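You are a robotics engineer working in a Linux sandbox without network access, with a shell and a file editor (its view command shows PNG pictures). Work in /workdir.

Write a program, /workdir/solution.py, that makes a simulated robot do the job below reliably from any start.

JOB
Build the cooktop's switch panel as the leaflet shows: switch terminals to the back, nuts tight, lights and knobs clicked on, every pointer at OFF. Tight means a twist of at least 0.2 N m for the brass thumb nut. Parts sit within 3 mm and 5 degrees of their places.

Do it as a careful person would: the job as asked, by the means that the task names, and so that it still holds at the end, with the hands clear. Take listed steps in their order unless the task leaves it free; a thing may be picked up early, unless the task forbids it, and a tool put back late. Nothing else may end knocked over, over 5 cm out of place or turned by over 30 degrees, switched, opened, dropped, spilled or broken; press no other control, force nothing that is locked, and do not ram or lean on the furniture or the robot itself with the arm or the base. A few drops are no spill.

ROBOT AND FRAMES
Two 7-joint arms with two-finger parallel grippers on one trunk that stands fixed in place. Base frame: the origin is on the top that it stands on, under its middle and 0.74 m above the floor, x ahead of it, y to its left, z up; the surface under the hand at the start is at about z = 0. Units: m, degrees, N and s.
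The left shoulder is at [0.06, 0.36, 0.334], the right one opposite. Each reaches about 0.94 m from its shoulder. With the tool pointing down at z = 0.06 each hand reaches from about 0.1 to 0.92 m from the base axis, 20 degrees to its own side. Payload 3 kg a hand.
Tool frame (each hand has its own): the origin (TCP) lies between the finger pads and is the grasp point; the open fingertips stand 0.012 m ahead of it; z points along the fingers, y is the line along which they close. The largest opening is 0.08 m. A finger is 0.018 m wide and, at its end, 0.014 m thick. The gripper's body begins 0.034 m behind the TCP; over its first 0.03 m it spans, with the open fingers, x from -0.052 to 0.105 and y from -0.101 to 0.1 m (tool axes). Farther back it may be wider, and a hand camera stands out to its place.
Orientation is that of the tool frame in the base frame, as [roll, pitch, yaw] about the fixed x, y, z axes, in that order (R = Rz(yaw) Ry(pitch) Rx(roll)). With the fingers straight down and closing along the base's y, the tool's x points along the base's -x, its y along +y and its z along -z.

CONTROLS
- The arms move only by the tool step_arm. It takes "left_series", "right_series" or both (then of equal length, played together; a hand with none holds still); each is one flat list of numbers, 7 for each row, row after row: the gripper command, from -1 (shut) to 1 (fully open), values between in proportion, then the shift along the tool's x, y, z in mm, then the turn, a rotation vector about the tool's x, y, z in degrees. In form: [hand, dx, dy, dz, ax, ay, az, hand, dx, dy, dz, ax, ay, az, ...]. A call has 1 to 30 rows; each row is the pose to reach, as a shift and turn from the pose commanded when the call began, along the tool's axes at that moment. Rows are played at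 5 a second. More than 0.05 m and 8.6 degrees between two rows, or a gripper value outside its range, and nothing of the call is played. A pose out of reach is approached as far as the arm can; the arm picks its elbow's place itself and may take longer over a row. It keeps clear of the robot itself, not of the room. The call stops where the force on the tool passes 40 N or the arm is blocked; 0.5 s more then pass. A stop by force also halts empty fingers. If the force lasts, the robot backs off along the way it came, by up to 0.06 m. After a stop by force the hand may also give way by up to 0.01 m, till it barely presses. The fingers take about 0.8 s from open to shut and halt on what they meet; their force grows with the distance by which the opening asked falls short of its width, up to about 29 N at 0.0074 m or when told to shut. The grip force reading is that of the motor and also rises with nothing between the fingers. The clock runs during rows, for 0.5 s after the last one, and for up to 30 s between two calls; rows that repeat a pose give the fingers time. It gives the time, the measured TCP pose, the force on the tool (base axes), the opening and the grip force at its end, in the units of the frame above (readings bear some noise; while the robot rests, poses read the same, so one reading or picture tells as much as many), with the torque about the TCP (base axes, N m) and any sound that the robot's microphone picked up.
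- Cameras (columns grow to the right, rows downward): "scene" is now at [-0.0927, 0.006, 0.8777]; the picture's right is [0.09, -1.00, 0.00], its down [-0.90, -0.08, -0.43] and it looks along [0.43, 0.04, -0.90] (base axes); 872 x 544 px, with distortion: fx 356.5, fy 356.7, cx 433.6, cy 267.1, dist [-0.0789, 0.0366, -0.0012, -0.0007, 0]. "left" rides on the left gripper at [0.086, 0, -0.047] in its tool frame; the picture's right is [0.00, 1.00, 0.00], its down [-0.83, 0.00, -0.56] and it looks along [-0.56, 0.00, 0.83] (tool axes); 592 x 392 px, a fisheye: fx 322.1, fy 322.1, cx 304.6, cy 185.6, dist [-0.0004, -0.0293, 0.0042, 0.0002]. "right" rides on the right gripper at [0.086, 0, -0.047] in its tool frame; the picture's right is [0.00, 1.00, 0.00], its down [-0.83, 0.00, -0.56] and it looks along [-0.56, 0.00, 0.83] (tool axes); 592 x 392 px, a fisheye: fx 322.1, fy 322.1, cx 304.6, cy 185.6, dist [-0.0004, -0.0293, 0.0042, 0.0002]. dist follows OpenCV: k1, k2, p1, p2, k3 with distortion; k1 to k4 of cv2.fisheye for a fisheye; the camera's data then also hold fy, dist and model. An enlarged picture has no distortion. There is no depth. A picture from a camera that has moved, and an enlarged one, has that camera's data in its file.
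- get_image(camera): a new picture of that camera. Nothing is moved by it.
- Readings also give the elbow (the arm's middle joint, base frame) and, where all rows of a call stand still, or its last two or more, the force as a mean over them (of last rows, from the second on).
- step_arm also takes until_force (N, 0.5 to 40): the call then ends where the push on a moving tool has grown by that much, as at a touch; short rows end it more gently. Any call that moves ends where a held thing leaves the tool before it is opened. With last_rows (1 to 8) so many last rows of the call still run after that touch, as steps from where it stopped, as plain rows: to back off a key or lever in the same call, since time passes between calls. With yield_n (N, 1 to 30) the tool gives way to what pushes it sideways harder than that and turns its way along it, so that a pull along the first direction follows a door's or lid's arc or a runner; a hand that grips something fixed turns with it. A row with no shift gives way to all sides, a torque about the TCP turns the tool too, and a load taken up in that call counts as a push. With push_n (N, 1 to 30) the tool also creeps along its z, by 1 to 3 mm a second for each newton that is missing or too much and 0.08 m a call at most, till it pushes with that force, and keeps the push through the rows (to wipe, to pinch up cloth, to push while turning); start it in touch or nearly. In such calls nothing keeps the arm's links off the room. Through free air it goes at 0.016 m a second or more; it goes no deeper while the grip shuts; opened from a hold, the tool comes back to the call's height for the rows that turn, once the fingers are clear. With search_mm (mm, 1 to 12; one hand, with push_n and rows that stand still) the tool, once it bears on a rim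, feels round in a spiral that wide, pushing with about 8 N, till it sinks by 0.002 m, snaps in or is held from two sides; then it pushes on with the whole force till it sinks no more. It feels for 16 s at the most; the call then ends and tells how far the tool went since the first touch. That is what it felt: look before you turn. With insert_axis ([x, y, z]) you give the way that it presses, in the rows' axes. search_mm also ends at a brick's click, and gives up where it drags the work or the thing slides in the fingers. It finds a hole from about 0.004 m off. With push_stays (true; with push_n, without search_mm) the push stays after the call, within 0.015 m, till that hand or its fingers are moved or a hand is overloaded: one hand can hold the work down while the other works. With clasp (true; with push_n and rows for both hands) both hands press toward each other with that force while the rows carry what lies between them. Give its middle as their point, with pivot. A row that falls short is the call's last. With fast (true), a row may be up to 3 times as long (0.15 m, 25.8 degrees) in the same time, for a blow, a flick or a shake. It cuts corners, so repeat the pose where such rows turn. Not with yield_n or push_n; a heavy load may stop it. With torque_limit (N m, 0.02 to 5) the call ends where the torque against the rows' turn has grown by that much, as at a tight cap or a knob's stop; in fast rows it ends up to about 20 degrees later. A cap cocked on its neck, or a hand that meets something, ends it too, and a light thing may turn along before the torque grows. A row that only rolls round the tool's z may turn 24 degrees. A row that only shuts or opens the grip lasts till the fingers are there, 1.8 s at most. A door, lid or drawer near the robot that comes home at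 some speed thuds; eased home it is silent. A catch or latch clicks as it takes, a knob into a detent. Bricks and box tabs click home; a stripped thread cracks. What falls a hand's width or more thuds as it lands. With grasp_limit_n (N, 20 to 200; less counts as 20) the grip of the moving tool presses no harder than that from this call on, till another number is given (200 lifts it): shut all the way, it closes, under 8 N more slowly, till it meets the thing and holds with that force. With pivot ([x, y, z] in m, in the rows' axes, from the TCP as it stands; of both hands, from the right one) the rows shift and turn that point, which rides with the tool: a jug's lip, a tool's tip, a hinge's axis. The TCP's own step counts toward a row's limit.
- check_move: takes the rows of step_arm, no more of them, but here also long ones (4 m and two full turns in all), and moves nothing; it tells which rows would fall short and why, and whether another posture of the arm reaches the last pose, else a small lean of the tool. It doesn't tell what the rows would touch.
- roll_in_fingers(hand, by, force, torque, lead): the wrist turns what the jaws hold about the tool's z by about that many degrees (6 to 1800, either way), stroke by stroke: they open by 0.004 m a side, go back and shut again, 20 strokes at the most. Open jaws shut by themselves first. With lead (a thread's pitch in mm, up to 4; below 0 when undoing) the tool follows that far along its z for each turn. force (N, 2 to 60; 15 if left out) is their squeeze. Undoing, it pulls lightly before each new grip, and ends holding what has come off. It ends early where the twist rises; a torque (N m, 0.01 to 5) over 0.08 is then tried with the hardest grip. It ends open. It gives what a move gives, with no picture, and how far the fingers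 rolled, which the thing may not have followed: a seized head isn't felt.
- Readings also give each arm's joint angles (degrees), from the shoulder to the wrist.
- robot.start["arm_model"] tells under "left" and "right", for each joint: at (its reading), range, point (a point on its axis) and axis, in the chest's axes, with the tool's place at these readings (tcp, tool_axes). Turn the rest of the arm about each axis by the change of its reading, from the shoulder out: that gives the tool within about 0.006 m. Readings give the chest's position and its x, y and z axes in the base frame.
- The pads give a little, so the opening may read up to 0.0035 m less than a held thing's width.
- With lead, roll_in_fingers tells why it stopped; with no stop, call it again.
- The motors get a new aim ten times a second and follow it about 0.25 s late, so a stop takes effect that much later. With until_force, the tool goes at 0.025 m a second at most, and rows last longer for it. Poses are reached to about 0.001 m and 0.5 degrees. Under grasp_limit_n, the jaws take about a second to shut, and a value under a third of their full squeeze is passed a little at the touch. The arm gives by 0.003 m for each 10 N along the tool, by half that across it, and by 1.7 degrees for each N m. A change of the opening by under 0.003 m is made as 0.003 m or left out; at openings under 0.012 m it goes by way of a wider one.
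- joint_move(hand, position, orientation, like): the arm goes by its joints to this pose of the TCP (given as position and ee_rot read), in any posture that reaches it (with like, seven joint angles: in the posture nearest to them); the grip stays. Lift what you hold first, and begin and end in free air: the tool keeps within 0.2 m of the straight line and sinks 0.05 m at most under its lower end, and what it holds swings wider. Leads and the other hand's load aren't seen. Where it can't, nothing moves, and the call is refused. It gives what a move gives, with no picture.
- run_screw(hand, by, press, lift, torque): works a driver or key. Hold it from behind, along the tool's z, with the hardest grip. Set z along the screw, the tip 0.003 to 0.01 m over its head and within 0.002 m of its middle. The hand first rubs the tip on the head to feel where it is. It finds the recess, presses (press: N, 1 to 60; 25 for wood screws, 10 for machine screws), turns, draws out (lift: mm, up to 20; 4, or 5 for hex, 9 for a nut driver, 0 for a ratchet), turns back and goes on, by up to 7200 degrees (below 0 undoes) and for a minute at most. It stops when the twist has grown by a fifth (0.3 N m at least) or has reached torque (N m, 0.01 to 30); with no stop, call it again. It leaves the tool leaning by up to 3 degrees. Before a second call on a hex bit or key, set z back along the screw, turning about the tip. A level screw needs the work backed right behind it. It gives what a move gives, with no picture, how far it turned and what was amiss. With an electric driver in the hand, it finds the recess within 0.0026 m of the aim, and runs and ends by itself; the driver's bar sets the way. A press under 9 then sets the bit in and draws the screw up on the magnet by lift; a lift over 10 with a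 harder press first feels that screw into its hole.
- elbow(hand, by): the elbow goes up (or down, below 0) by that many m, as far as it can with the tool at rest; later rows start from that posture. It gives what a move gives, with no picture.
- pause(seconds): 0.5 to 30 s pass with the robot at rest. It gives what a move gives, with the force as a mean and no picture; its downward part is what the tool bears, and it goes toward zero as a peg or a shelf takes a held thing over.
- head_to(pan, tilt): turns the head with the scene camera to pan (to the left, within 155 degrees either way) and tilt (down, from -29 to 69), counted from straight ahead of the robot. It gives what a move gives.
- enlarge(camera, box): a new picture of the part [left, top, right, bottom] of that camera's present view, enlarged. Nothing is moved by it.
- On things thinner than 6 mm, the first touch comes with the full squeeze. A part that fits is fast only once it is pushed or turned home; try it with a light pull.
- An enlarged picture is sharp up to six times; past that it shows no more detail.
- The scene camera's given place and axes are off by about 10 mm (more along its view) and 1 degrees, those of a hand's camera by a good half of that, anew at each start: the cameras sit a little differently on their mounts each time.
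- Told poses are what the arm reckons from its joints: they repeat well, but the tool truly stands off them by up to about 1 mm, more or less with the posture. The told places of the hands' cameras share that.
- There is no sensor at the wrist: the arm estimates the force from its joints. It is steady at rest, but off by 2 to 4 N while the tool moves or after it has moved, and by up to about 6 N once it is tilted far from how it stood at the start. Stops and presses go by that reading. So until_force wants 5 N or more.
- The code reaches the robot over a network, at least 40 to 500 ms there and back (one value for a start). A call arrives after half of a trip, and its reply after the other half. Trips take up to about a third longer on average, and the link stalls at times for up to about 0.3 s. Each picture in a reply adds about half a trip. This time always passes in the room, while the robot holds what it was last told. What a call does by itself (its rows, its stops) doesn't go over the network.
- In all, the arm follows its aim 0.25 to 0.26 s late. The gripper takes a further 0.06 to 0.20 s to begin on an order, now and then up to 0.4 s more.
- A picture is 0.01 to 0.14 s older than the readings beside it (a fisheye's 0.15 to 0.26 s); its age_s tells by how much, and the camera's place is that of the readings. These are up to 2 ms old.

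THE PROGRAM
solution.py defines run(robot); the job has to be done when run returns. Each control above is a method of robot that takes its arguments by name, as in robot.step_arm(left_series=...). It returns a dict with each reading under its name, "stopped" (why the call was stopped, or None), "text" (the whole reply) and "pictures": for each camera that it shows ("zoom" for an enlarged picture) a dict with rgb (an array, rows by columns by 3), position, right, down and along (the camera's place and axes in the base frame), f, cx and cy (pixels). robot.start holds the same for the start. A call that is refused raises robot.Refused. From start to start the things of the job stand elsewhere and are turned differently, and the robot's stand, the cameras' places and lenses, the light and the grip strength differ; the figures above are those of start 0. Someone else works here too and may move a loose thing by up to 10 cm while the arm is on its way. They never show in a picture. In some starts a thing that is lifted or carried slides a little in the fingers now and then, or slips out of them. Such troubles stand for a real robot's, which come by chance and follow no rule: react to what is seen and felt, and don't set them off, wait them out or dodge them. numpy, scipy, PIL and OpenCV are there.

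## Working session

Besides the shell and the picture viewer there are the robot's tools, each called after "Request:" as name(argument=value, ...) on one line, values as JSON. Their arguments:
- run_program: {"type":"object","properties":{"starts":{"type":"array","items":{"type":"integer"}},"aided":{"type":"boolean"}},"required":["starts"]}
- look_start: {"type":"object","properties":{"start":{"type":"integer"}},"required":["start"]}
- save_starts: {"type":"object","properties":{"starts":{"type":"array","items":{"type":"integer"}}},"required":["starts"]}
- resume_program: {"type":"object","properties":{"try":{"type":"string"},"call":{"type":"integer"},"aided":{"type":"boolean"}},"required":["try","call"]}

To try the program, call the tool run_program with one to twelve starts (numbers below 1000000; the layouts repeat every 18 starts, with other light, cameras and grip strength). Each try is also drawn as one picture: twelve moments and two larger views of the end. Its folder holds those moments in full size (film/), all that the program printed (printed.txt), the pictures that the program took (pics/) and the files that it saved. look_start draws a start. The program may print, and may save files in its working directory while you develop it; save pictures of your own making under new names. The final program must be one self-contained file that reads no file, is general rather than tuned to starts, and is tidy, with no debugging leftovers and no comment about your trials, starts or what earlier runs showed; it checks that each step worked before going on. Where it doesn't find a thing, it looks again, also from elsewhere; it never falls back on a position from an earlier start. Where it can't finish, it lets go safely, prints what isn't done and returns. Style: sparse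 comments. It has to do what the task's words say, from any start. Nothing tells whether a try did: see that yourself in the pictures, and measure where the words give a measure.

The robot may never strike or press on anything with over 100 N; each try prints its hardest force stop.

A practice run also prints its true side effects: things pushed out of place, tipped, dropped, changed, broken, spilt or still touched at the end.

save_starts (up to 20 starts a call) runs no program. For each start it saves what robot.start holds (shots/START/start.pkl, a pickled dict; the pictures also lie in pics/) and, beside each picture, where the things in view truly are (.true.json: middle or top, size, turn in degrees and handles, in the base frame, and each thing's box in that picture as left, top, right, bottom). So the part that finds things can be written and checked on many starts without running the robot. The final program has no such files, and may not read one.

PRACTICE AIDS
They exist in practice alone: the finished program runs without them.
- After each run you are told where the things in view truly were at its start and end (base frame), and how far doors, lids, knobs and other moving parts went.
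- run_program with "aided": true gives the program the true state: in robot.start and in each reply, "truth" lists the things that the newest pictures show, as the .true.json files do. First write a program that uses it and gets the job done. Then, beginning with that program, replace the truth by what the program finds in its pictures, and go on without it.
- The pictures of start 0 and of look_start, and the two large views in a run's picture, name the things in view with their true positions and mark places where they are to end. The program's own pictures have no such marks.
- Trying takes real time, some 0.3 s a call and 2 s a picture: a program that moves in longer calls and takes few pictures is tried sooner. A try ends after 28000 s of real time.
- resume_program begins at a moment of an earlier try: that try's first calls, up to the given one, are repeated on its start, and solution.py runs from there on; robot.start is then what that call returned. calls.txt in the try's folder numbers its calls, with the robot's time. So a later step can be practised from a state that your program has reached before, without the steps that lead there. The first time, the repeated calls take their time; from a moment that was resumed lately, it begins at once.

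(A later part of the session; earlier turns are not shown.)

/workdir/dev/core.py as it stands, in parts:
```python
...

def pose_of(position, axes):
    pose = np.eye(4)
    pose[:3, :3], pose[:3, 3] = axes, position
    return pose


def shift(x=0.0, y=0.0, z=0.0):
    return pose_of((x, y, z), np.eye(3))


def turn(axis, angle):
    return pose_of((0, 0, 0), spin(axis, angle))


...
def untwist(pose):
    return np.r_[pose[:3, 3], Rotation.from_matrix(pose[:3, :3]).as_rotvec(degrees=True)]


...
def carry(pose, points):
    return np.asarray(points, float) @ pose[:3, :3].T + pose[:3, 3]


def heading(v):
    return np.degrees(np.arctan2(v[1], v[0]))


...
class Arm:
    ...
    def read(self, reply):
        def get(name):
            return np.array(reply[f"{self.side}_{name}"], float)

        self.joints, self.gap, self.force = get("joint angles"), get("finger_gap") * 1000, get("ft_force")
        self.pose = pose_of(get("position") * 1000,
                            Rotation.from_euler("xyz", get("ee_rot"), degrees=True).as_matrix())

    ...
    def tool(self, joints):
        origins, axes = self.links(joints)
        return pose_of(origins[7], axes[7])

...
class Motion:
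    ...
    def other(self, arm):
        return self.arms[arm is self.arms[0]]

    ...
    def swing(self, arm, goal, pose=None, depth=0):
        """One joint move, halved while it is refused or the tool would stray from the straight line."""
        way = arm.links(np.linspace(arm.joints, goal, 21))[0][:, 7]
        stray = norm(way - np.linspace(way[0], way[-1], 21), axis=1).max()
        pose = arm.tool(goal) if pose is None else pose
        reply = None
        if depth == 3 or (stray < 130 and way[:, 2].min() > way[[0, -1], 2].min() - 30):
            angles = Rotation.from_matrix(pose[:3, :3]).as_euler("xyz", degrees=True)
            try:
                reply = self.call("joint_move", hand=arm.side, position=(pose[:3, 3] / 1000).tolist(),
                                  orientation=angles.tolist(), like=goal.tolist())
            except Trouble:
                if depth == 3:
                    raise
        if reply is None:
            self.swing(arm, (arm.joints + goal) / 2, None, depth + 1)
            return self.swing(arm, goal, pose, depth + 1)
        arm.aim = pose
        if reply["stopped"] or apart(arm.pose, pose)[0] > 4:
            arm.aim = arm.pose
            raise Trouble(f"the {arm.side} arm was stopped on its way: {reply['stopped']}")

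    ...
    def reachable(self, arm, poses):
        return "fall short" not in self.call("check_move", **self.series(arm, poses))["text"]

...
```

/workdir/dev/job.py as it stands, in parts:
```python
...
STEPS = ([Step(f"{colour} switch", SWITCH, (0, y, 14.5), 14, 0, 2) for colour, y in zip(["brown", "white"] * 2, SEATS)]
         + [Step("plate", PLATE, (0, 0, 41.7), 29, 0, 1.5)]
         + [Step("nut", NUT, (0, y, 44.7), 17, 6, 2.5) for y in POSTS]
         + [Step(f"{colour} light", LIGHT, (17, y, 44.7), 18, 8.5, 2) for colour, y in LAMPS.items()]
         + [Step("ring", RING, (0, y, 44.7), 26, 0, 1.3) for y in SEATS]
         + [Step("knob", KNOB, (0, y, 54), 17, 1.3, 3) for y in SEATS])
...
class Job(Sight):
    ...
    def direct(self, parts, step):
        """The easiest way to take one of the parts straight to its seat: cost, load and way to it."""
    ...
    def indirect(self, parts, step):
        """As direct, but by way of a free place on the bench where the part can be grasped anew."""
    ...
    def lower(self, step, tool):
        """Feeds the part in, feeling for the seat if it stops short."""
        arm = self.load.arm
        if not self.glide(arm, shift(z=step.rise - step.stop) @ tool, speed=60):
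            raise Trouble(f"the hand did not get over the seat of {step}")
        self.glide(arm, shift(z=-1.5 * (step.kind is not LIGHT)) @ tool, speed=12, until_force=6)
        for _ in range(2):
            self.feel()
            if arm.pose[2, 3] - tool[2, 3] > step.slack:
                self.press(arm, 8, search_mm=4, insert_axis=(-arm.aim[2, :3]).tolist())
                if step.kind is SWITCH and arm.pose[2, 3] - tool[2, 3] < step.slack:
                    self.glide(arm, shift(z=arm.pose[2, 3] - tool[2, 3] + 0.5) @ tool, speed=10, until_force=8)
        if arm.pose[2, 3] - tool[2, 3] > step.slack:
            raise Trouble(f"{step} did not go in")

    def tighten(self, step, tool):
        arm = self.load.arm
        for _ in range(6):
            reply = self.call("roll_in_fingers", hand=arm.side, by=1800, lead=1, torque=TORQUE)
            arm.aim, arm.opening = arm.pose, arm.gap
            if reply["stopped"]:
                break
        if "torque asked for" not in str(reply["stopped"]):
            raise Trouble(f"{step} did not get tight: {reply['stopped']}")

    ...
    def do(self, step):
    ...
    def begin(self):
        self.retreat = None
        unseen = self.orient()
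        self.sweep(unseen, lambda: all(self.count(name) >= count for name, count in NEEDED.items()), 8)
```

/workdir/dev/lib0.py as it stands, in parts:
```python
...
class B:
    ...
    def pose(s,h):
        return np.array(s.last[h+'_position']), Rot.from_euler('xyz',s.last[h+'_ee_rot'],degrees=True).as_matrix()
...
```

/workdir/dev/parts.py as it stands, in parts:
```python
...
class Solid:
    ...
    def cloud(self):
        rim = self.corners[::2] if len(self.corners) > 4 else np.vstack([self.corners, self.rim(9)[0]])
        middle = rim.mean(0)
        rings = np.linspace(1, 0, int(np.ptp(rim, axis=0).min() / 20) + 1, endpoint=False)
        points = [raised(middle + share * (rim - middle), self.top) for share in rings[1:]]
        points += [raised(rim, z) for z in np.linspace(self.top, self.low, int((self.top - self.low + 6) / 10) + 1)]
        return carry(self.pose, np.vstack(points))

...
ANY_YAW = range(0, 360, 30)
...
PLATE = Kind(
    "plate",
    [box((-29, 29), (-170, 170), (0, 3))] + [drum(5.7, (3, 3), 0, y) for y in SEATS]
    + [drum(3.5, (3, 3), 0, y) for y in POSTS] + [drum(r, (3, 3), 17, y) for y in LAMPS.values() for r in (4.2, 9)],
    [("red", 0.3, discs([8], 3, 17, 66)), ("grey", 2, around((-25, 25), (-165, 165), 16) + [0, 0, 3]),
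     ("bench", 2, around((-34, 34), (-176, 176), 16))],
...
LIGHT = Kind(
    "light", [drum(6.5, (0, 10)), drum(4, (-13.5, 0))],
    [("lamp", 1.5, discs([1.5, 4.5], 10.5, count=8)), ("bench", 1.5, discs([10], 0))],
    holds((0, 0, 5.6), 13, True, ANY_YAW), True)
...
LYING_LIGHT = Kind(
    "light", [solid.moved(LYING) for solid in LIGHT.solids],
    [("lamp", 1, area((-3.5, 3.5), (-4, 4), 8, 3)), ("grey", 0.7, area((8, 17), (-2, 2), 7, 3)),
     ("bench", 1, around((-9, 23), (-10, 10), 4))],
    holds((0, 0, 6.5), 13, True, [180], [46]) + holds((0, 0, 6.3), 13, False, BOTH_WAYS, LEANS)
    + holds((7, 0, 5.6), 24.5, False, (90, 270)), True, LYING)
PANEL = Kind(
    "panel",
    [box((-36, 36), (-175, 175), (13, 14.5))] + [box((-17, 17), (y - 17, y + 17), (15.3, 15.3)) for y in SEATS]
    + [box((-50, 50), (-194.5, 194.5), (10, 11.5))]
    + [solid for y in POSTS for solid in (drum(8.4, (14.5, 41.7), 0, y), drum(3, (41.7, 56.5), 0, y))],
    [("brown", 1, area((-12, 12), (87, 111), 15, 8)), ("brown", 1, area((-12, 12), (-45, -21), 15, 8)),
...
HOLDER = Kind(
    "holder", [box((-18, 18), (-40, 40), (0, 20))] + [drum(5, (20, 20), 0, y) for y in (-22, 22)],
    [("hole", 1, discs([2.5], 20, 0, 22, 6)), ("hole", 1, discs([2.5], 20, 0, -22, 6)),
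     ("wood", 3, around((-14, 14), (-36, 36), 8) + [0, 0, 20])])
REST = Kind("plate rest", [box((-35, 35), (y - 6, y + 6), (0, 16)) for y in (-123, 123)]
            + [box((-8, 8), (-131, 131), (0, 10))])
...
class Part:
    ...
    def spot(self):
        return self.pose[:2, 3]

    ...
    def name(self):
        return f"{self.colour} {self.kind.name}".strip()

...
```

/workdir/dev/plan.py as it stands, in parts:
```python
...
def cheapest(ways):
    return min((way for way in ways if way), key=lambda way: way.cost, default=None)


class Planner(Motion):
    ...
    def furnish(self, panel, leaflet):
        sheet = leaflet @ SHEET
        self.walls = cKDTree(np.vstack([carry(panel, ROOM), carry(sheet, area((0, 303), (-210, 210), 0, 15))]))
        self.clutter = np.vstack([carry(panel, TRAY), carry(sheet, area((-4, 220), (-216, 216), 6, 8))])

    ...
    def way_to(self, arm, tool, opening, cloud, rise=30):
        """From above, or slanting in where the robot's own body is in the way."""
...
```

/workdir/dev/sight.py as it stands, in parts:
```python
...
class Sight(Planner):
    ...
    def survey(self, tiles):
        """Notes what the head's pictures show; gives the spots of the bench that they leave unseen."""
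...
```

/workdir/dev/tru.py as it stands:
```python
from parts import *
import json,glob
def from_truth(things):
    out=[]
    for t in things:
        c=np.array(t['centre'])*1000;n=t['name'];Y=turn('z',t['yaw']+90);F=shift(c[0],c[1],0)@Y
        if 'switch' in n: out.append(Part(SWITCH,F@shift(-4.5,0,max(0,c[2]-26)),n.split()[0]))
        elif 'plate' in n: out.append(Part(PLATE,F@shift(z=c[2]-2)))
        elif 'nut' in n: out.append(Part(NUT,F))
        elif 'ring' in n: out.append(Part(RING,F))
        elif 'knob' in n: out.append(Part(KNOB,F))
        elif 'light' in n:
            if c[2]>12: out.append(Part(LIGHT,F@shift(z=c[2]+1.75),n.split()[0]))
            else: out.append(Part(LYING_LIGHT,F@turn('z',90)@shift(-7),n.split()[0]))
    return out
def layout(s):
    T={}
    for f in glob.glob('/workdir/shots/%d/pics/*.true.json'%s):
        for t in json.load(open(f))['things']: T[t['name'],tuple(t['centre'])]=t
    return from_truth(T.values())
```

View /workdir/start0/pics/000_scene.png

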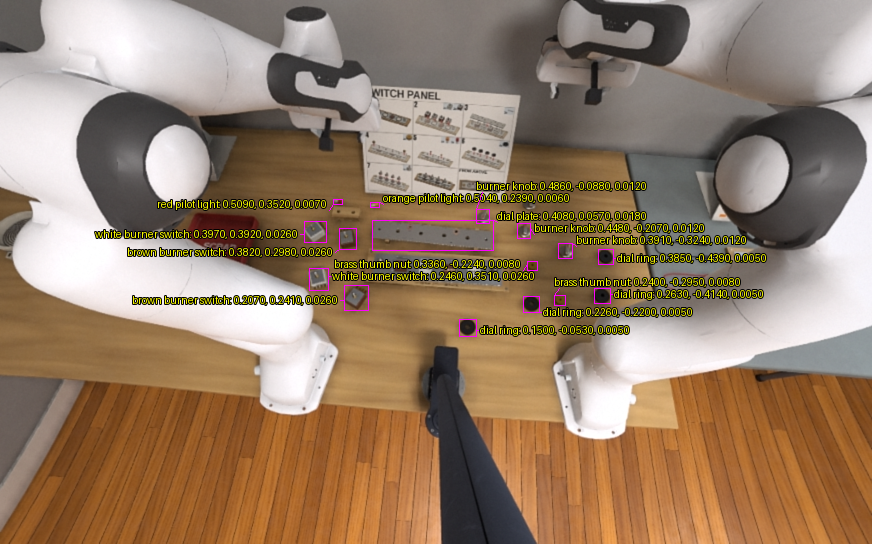

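```bash
cd /workdir; ls shots; cat > dev/t_plan.py <<'E'
import sys,pickle,time,glob;sys.path.insert(0,'/workdir/dev')
from job import *
from tru import layout,from_truth
import multiprocessing as mp
PAN=pickle.load(open('/workdir/dev/panels.pkl','rb'))
class R:
    def __init__(s,n): s.start=pickle.load(open('/workdir/shots/%d/start.pkl'%n,'rb'))
def world(s):
    j=Job(R(s));L=layout(s)
    for f in glob.glob('/workdir/runs/02[78]*start%d/survey.pkl'%s):
        T={}
        for p,t in pickle.load(open(f,'rb'))[0]:
            for x in t: T[x['name'],tuple(x['centre'])]=x
        L+=[p for p in from_truth(T.values()) if all(norm(p.spot-q.spot)>10 for q in L)]
    pl=[p for p in L if p.kind is PLATE][0]
    pan,leaf=PAN[s][:2] if s in PAN else (shift(304,pl.spot[1]-15),shift(565,pl.spot[1]-15))
    j.panel=Part(PANEL,pan,fixed=True);j.parts=L+[j.panel];j.furnish(pan,leaf)
    j.parts+=[Part(HOLDER,shift(z=-20)@shift(*p.pose[:3,3])@shift(0,-22),fixed=True) for p in L if p.kind is LIGHT]
    for a in j.arms: a.joints=PARKED.copy();a.pose=a.aim=a.tool(PARKED);a.parked=True;j.panels[a.side]=pan
    return j
def one(s):
    j=world(s);out=[];t0=time.time()
    for st in STEPS:
        P=[p for p in j.parts if p.name==st.name and not p.fixed];t=time.time()
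        if not P: out.append('(no %s)'%st.name);continue
        c,load,way=j.direct(P,st);tag=''
        if not load:
            c,load,way=j.indirect(P,st);tag='*'
        if not load: out.append('FAIL:%s@%s(%.0fs)'%(st.name,[p.spot.round().tolist() for p in P],time.time()-t));continue
        out.append('%s%s%s%.0f%s'%(st.kind.name[:2],tag,load.arm.side[0].upper(),c,'(%.0fs)'%(time.time()-t)*(time.time()-t>6)))
        a=load.arm;a.parked=False;j.other(a).parked=True;j.other(a).joints=PARKED.copy()
        j.parts.remove(load.part)
        if st.kind is PLATE: j.parts.append(Part(REST,shift(z=-16)@load.part.pose,fixed=True))
        j.parts.append(Part(st.kind,j.panel.pose@st.seat,load.part.colour,fixed=True))
        if st.kind is LIGHT:
            p=j.parts[-1];w=cheapest(j.way_to(arm,j.panel.pose@st.seat@turn('z',y)@shift(z=22.5)@DOWN,0,j.cloud(p),16) for arm in j.arms for y in ANY_YAW)
            if not w: out.append('NOPRESS')
    print(s,'y%.0f'%j.panel.spot[1],' '.join(out),'%.0fs'%(time.time()-t0),flush=True)
if __name__=='__main__':
    mp.Pool(2).map(one,[int(a) for a in sys.argv[1:]] or range(18),1)
E
export OMP_NUM_THREADS=1 OPENBLAS_NUM_THREADS=1; python -c "
import pickle;P=pickle.load(open('dev/panels.pkl','rb'));print(type(P),[type(x) for x in P[0]])"; timeout 560 python dev/t_plan.py 0 1
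```

```text
0
1
10
11
12
13
14
15
16
17
2
3
4
5
6
7
8
9
<class 'dict'> [<class 'numpy.ndarray'>, <class 'numpy.ndarray'>]multiprocessing.pool.RemoteTraceback: 
"""
Traceback (most recent call last):
  File "/workdir/dev/t_plan.py", line 26, in one
    c,load,way=j.direct(P,st);tag=''
               ~~~~~~~~^^^^^^
  File "/workdir/dev/job.py", line 74, in direct
    for load, way in self.pickups(part, True, lambda: best[0]):
                     ~~~~~~~~~~~~^^^^^^^^^^^^^^^^^^^^^^^^^^^^^
  File "/workdir/dev/job.py", line 65, in pickups
    way = self.way_to(arm, part.pose @ grasp.pose, grasp.opening, cloud)
  File "/workdir/dev/plan.py", line 99, in way_to
    options += [(70, rise, 15)] + [(90, 12, 30)] * (tool[2, 3] < 32)
                                  ~~~~~~~~~~~~~~~^~~~~~~~~~~~~~~~~~~
TypeError: can't multiply sequence by non-int of type 'numpy.bool'
"""

The above exception was the direct cause of the following exception:

Traceback (most recent call last):
  File "/workdir/dev/t_plan.py", line 40, in <module>
    mp.Pool(2).map(one,[int(a) for a in sys.argv[1:]] or range(18),1)
    ~~~~~~~~~~~~~~^^^^^^^^^^^^^^^^^^^^^^^^^^^^^^^^^^^^^^^^^^^^^^^^^^^
TypeError: can't multiply sequence by non-int of type 'numpy.bool'
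```

```bash
cd /workdir; sed -i 's/\[(90, 12, 30)\] \* (tool\[2, 3\] < 32)/([(90, 12, 30)] if tool[2, 3] < 32 else [])/' dev/plan.py; export OMP_NUM_THREADS=1 OPENBLAS_NUM_THREADS=1; timeout 570 python dev/t_plan.py 2>&1 | tail -30
```

```text
1 y136 swR114 swL104 swL24 swL94 plL69 nuL84 nuL25 liL66 liL114 riR60 riR22 riR27 riL66 knR62 knR22 knR22 (no knob) 18s
0 y36 swR66 swR60 swR26 swL61 plL70 nuL68 nuL25 li*L82 li*L110 riL47 riL33 riR62 riR99 knR20 knR21 knR22 (no knob) 22s
2 y-465 swL79 swR94 swR166 swR56 plR76 nuR80 nuR17 liR91 li*R91 riR80 riR79 riR77 riR81 knR84 knR87 kn*R91 (no knob) 24s
4 y36 swR64 swR75 swR24 swL209 plL21 nuL75 nuR118 liL126 li*L81 riL51 riL33 riL26 riL42 knL30 knL26 knL23 (no knob) 19s
3 y-165 swR68 swR27 swR54 swR64 plR35 nuR21 nuR135 liR21 li*R102 riR25 riR36 riL66 ri*R256(28s) knR22 knR27 knR76 (no knob) 50s
6 y-80 swR66 swR28 swR43 swR48 plR20 nuR22 nuR135 li*R141 li*R108 riR21 riR22 riL67 riL29 knL32 knR62 kn*R43 (no knob) 24s
7 y-265 swL65 swL24 swL27 swL62 plL23 nuR61 nuR138 li*R94 liR92 riR34 riR78 riR96 ri*R147(25s) knR38 knR78 knR118 (no knob) 42s
5 y-14 swR65 swR37 swR74 swR62 plR23 nuR97 (no nut) li*L148 li*L129 riR59 riR19 ri*R147(47s) ri*R172(39s) knR22 knR29 knR32 kn*R51 110s
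8 y-265 swL64 swL26 swL27 swL48 plL27 nuR58 nuR80 li*R92 li*R91 riR32 riR82 FAIL:ring@[[178.0, -319.0]](24s) FAIL:ring@[[178.0, -319.0]](23s) knR37 knR76 kn*R96 FAIL:knob@[[659.0, -494.0]](0s) 72s
9 y-164 swR71 swR26 swR49 sw*R83(29s) plR35 nuR20 nuR131 liR22 li*R100 riR22 riL66 riR195 riR183 knR23 knR86 kn*R76 (no knob) 54s
10 y-364 swL64 swL27 swL63 swR111 plR102 nuR72 nuR74 li*R95 li*R128 riR78 riR81 riR80 (no ring) knR82 knR84 knR85 knR86 19s
11 y-385 swL65 swL33 swL105 swR95 plR80 nuR76 nuR96 li*R116 li*R90 riR78 riR79 riR80 riR80 knR83 knR84 knR86 (no knob) 23s
13 y-165 swL63 swL23 swL63 swL35 plL23 nuR114 (no nut) li*R122 liR88 riR22 riR32 riR131 ri*L220(28s) knR63 knR25 knR64 knR87 44s
12 y20 swL66 swL62 swR104 swR41 plR23 nuR26 nuL77 li*L82 FAIL:orange light@[[510.0, 96.0]](0s) riL27 riL24 riR59 ri*L151(48s) knL26 knL23 kn*L124 (no knob) 70s
15 y-465 swL81 swR121 sw*L114(29s) swR166 plR76 nuR79 nuR15 li*R95 li*R91 riR79 riR82 riR100 riR118 knR83 knR83 knR75 (no knob) 53s
14 y-180 swL63 swL20 swL36 swL75 plL23 nuR58 nuR140 liR79 liR86 riR22 riR90 ri*L228(25s) ri*R245(25s) knR18 knR33 knR81 (no knob) 64s
16 y8 swR65 swR62 swR29 swL64 plL22 nuL58 nuR140 liR48 li*R176 riR22 riR30 riL64 ri*L186(50s) knL40 knL26 knL22 (no knob) 72s
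17 y54 swR84 swL62 swR97 swL100 plL21 nuL75 nuL26 li*L107 liL70 riL37 riL30 riR60 ri*R107(51s) knR21 knR21 kn*R36 (no knob) 73s
```

```bash
cd /workdir; cat >> dev/job.py <<'E'
E
cat > dev/wrap.py <<'E'
import sys,pickle,time,os,glob,traceback;sys.path.insert(0,'/workdir/dev')
import job,parts
from job import *
from tru import from_truth
np.set_printoptions(precision=2,suppress=True,linewidth=220)
KINDS={n:k for n,k in vars(parts).items() if isinstance(k,Kind)}
def save(j,path):
    class P(pickle.Pickler):
        def persistent_id(s,o):
            if o is getattr(j,'robot',0): return 'robot'
            if isinstance(o,Kind): return next(n for n,k in KINDS.items() if k is o)
            if isinstance(o,View): o.__dict__.pop('colours',None)
    P(open(path,'wb')).dump(vars(j) if isinstance(j,Job) else j)
def load(path,robot=None):
    class U(pickle.Unpickler):
        def persistent_load(s,i): return robot if i=='robot' else KINDS[i]
    return U(open(path,'rb')).load()
class Dev(Job):
    n=0;clock=0;truth=None;k=0
    def log(s,*a): print('[%d %.0fs]'%(s.n,s.clock),*a,file=open('log.txt','a'))
    def call(s,control,**a):
        t=time.time();s.n+=1
        try: r=super().call(control,**a)
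        except Trouble as e: s.log('REFUSED',e);raise
        s.clock=r.get('clock',s.clock);s.truth=r.get('truth',s.truth)
        arm=next((x for x in s.arms if a.get('hand')==x.side or x.side+'_series' in a),None)
        o={k:v for k,v in a.items() if 'series' not in k and k not in('position','orientation','like','hand')}
        if arm and control!='check_move':
            s.log(control,arm.side[0],o or '',arm.pose[:3,3].round(1),'gap %.1f'%arm.gap,'F',arm.force,r['stopped'] or '',
                  *[l for l in r['text'].split('\n') if 'heard' in l or 'slid' in l],'J%s'%arm.joints.round() if control=='joint_move' else '')
        elif control=='check_move':
            if 'fall short' in r['text']: s.log(control,r['text'][:300])
        else: s.log(control,o)
        if control in('roll_in_fingers',) or 'search_mm' in a: s.log('   TEXT',[l for l in r['text'].split('\n') if not l.startswith(('left_','right_','chest','head','clock'))])
        return r
    def true(s,kind,pose):
        if not s.truth: return ''
        T=[t for t in s.truth if kind.name in t['name']]
        if not T: return ''
        mid=carry(pose,(*kind.middle,(kind.cloud[:,2].min()+kind.height)/2))
        t=min(T,key=lambda t:norm(np.array(t['centre'])*1000-mid))
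        return 'true-est %s yaw %.1f'%((np.array(t['centre'])*1000-mid).round(1),(t['yaw']+90-heading(pose[:3,0])+180)%360-180)
    def say(s,*a): s.log('##',*a)
    def dump(s,tag,d):
        s.k+=1
        d={k:v for k,v in d.items() if k!='self'};v=d.get('view')
        if v is not None:
            import copy;v=d['view']=copy.copy(v);v.__dict__.pop('colours',None);v.smooth=None
        d['truth']=s.truth;save(d,'%s_%04d.pkl'%(tag,s.n))
    def report(s,d):
        if 'slid' in d:
            s.say('LOAD',d['load'].part.name,'still %.2f'%d['before'],untwist(inv(d['pose'])@d['still']),'slid %.2f'%d['after'],untwist(inv(d['pose'])@d['slid']),s.true(d['kind'],d['pose']));s.dump('load',d)
        else:
            s.say('SEATED',d['part'].name,'%.2f'%d['support'],untwist(inv(d['seat'])@d['pose']),s.true(d['part'].kind,d['seat']));s.dump('seat',d)
    def pick(s,load,way):
        s.say('PICK',load.part.name,load.part.kind is LYING_LIGHT,load.arm.side,load.part.spot,'cost %.0f'%way.cost,'staging',None if load.staging is None else load.staging[:2,3])
        return super().pick(load,way)
    def note(s,view,centre,radius):
        r=super().note(view,centre,radius)
        s.say('NOTE',*['\n      %s %s %.0f sc %.2f %s'%(p.name,p.pose[:3,3].round(1),heading(p.pose[:3,0]),p.score,s.true(p.kind,p.pose) if view.screens else '') for p in r]);return r
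    def prepare(s,arm,part=None):
        new=arm.side not in s.panels;super().prepare(arm,part)
        if new: s.say('CAL',arm.side,s.errors[arm.side],untwist(s.panels[arm.side]))
    def recover(s):
        s.say('RECOVER',sys.exc_info()[1]);return super().recover()
    def checkpoint(s,i):
        s.call('pause',seconds=0.5);s.index=i;save(s,'state_%02d.pkl'%i);s.say('CHECKPOINT',i,'call',s.n,time.strftime('%H:%M:%S'))
def main(robot,state=None,last=17):
    j=Dev(robot)
    if state:
        vars(j).update(load(state,robot))
        for a in j.arms: a.read(robot.start)
    else: j.begin();j.checkpoint(0)
    for i in range(j.index,last):
        j.do(STEPS[i]);j.checkpoint(i+1)
    print('done at',j.clock)
E
cat > solution.py <<'E'
import sys; sys.path.insert(0,'/workdir/dev')
import wrap
def run(robot): wrap.main(robot,last=2)
E
```

```text
(no output)
```

Request:
run_program(starts=[0], aided=true)

```text
start 0: the program ran to its end; ended at 274 s after 136 calls; force stops 0; side effects: none; picture: runs/029_start0/film.png
truly, at the start (base frame, m): brown burner switch middle [0.207, 0.241, 0.026], turned -116.0 degrees; white burner switch middle [0.246, 0.351, 0.026], turned 112.0 degrees; brown burner switch middle [0.382, 0.298, 0.026], turned -73.0 degrees; white burner switch middle [0.397, 0.392, 0.026], turned -135.0 degrees; dial plate middle [0.408, 0.057, 0.018], turned -92.0 degrees; dial ring middle [0.226, -0.22, 0.005], turned -76.0 degrees; dial ring middle [0.263, -0.414, 0.005], turned 158.0 degrees; dial ring middle [0.15, -0.053, 0.005], turned -158.0 degrees; dial ring middle [0.385, -0.439, 0.005], turned -59.0 degrees; brass thumb nut middle [0.24, -0.295, 0.008], turned 20.0 degrees; brass thumb nut middle [0.336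, -0.224, 0.008], turned 157.0 degrees; red pilot light middle [0.509, 0.352, 0.007], turned -89.0 degrees; orange pilot light middle [0.504, 0.239, 0.006], turned 20.0 degrees; burner knob middle [0.448, -0.207, 0.012], turned -97.0 degrees; burner knob middle [0.391, -0.324, 0.012], turned -101.0 degrees; burner knob middle [0.486, -0.088, 0.012], turned 73.0 degrees
truly, at the end (base frame, m): brown burner switch middle [0.307, 0.135, 0.041], turned -90.0 degrees; white burner switch middle [0.296, 0.419, 0.026], turned 113.0 degrees; brown burner switch middle [0.382, 0.298, 0.026], turned -73.0 degrees; white burner switch middle [0.307, 0.068, 0.041], turned -90.0 degrees; dial plate middle [0.408, 0.057, 0.018], turned -92.0 degrees; dial ring middle [0.226, -0.22, 0.005], turned -76.0 degrees; dial ring middle [0.263, -0.414, 0.005], turned 158.0 degrees; dial ring middle [0.15, -0.053, 0.005], turned -158.0 degrees; dial ring middle [0.385, -0.439, 0.005], turned -59.0 degrees; brass thumb nut middle [0.24, -0.295, 0.008], turned 20.0 degrees; brass thumb nut middle [0.336, -0.224, 0.008], turned 157.0 degrees; red pilot light middle [0.509, 0.352, 0.007], turned -89.0 degrees; orange pilot light middle [0.504, 0.239, 0.006], turned 20.0 degrees; burner knob middle [0.448, -0.207, 0.012], turned -97.0 degrees; burner knob middle [0.391, -0.324, 0.012], turned -101.0 degrees; burner knob middle [0.486, -0.088, 0.012], turned 73.0 degrees
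A look failed: joint_move was refused: it found no way there; nothing moved.
Trying again: the brown switch lies otherwise than thought.
Trying again: the white switch lies otherwise than thought.
Trying again: the white switch is not where it was.
done at 273.6
```

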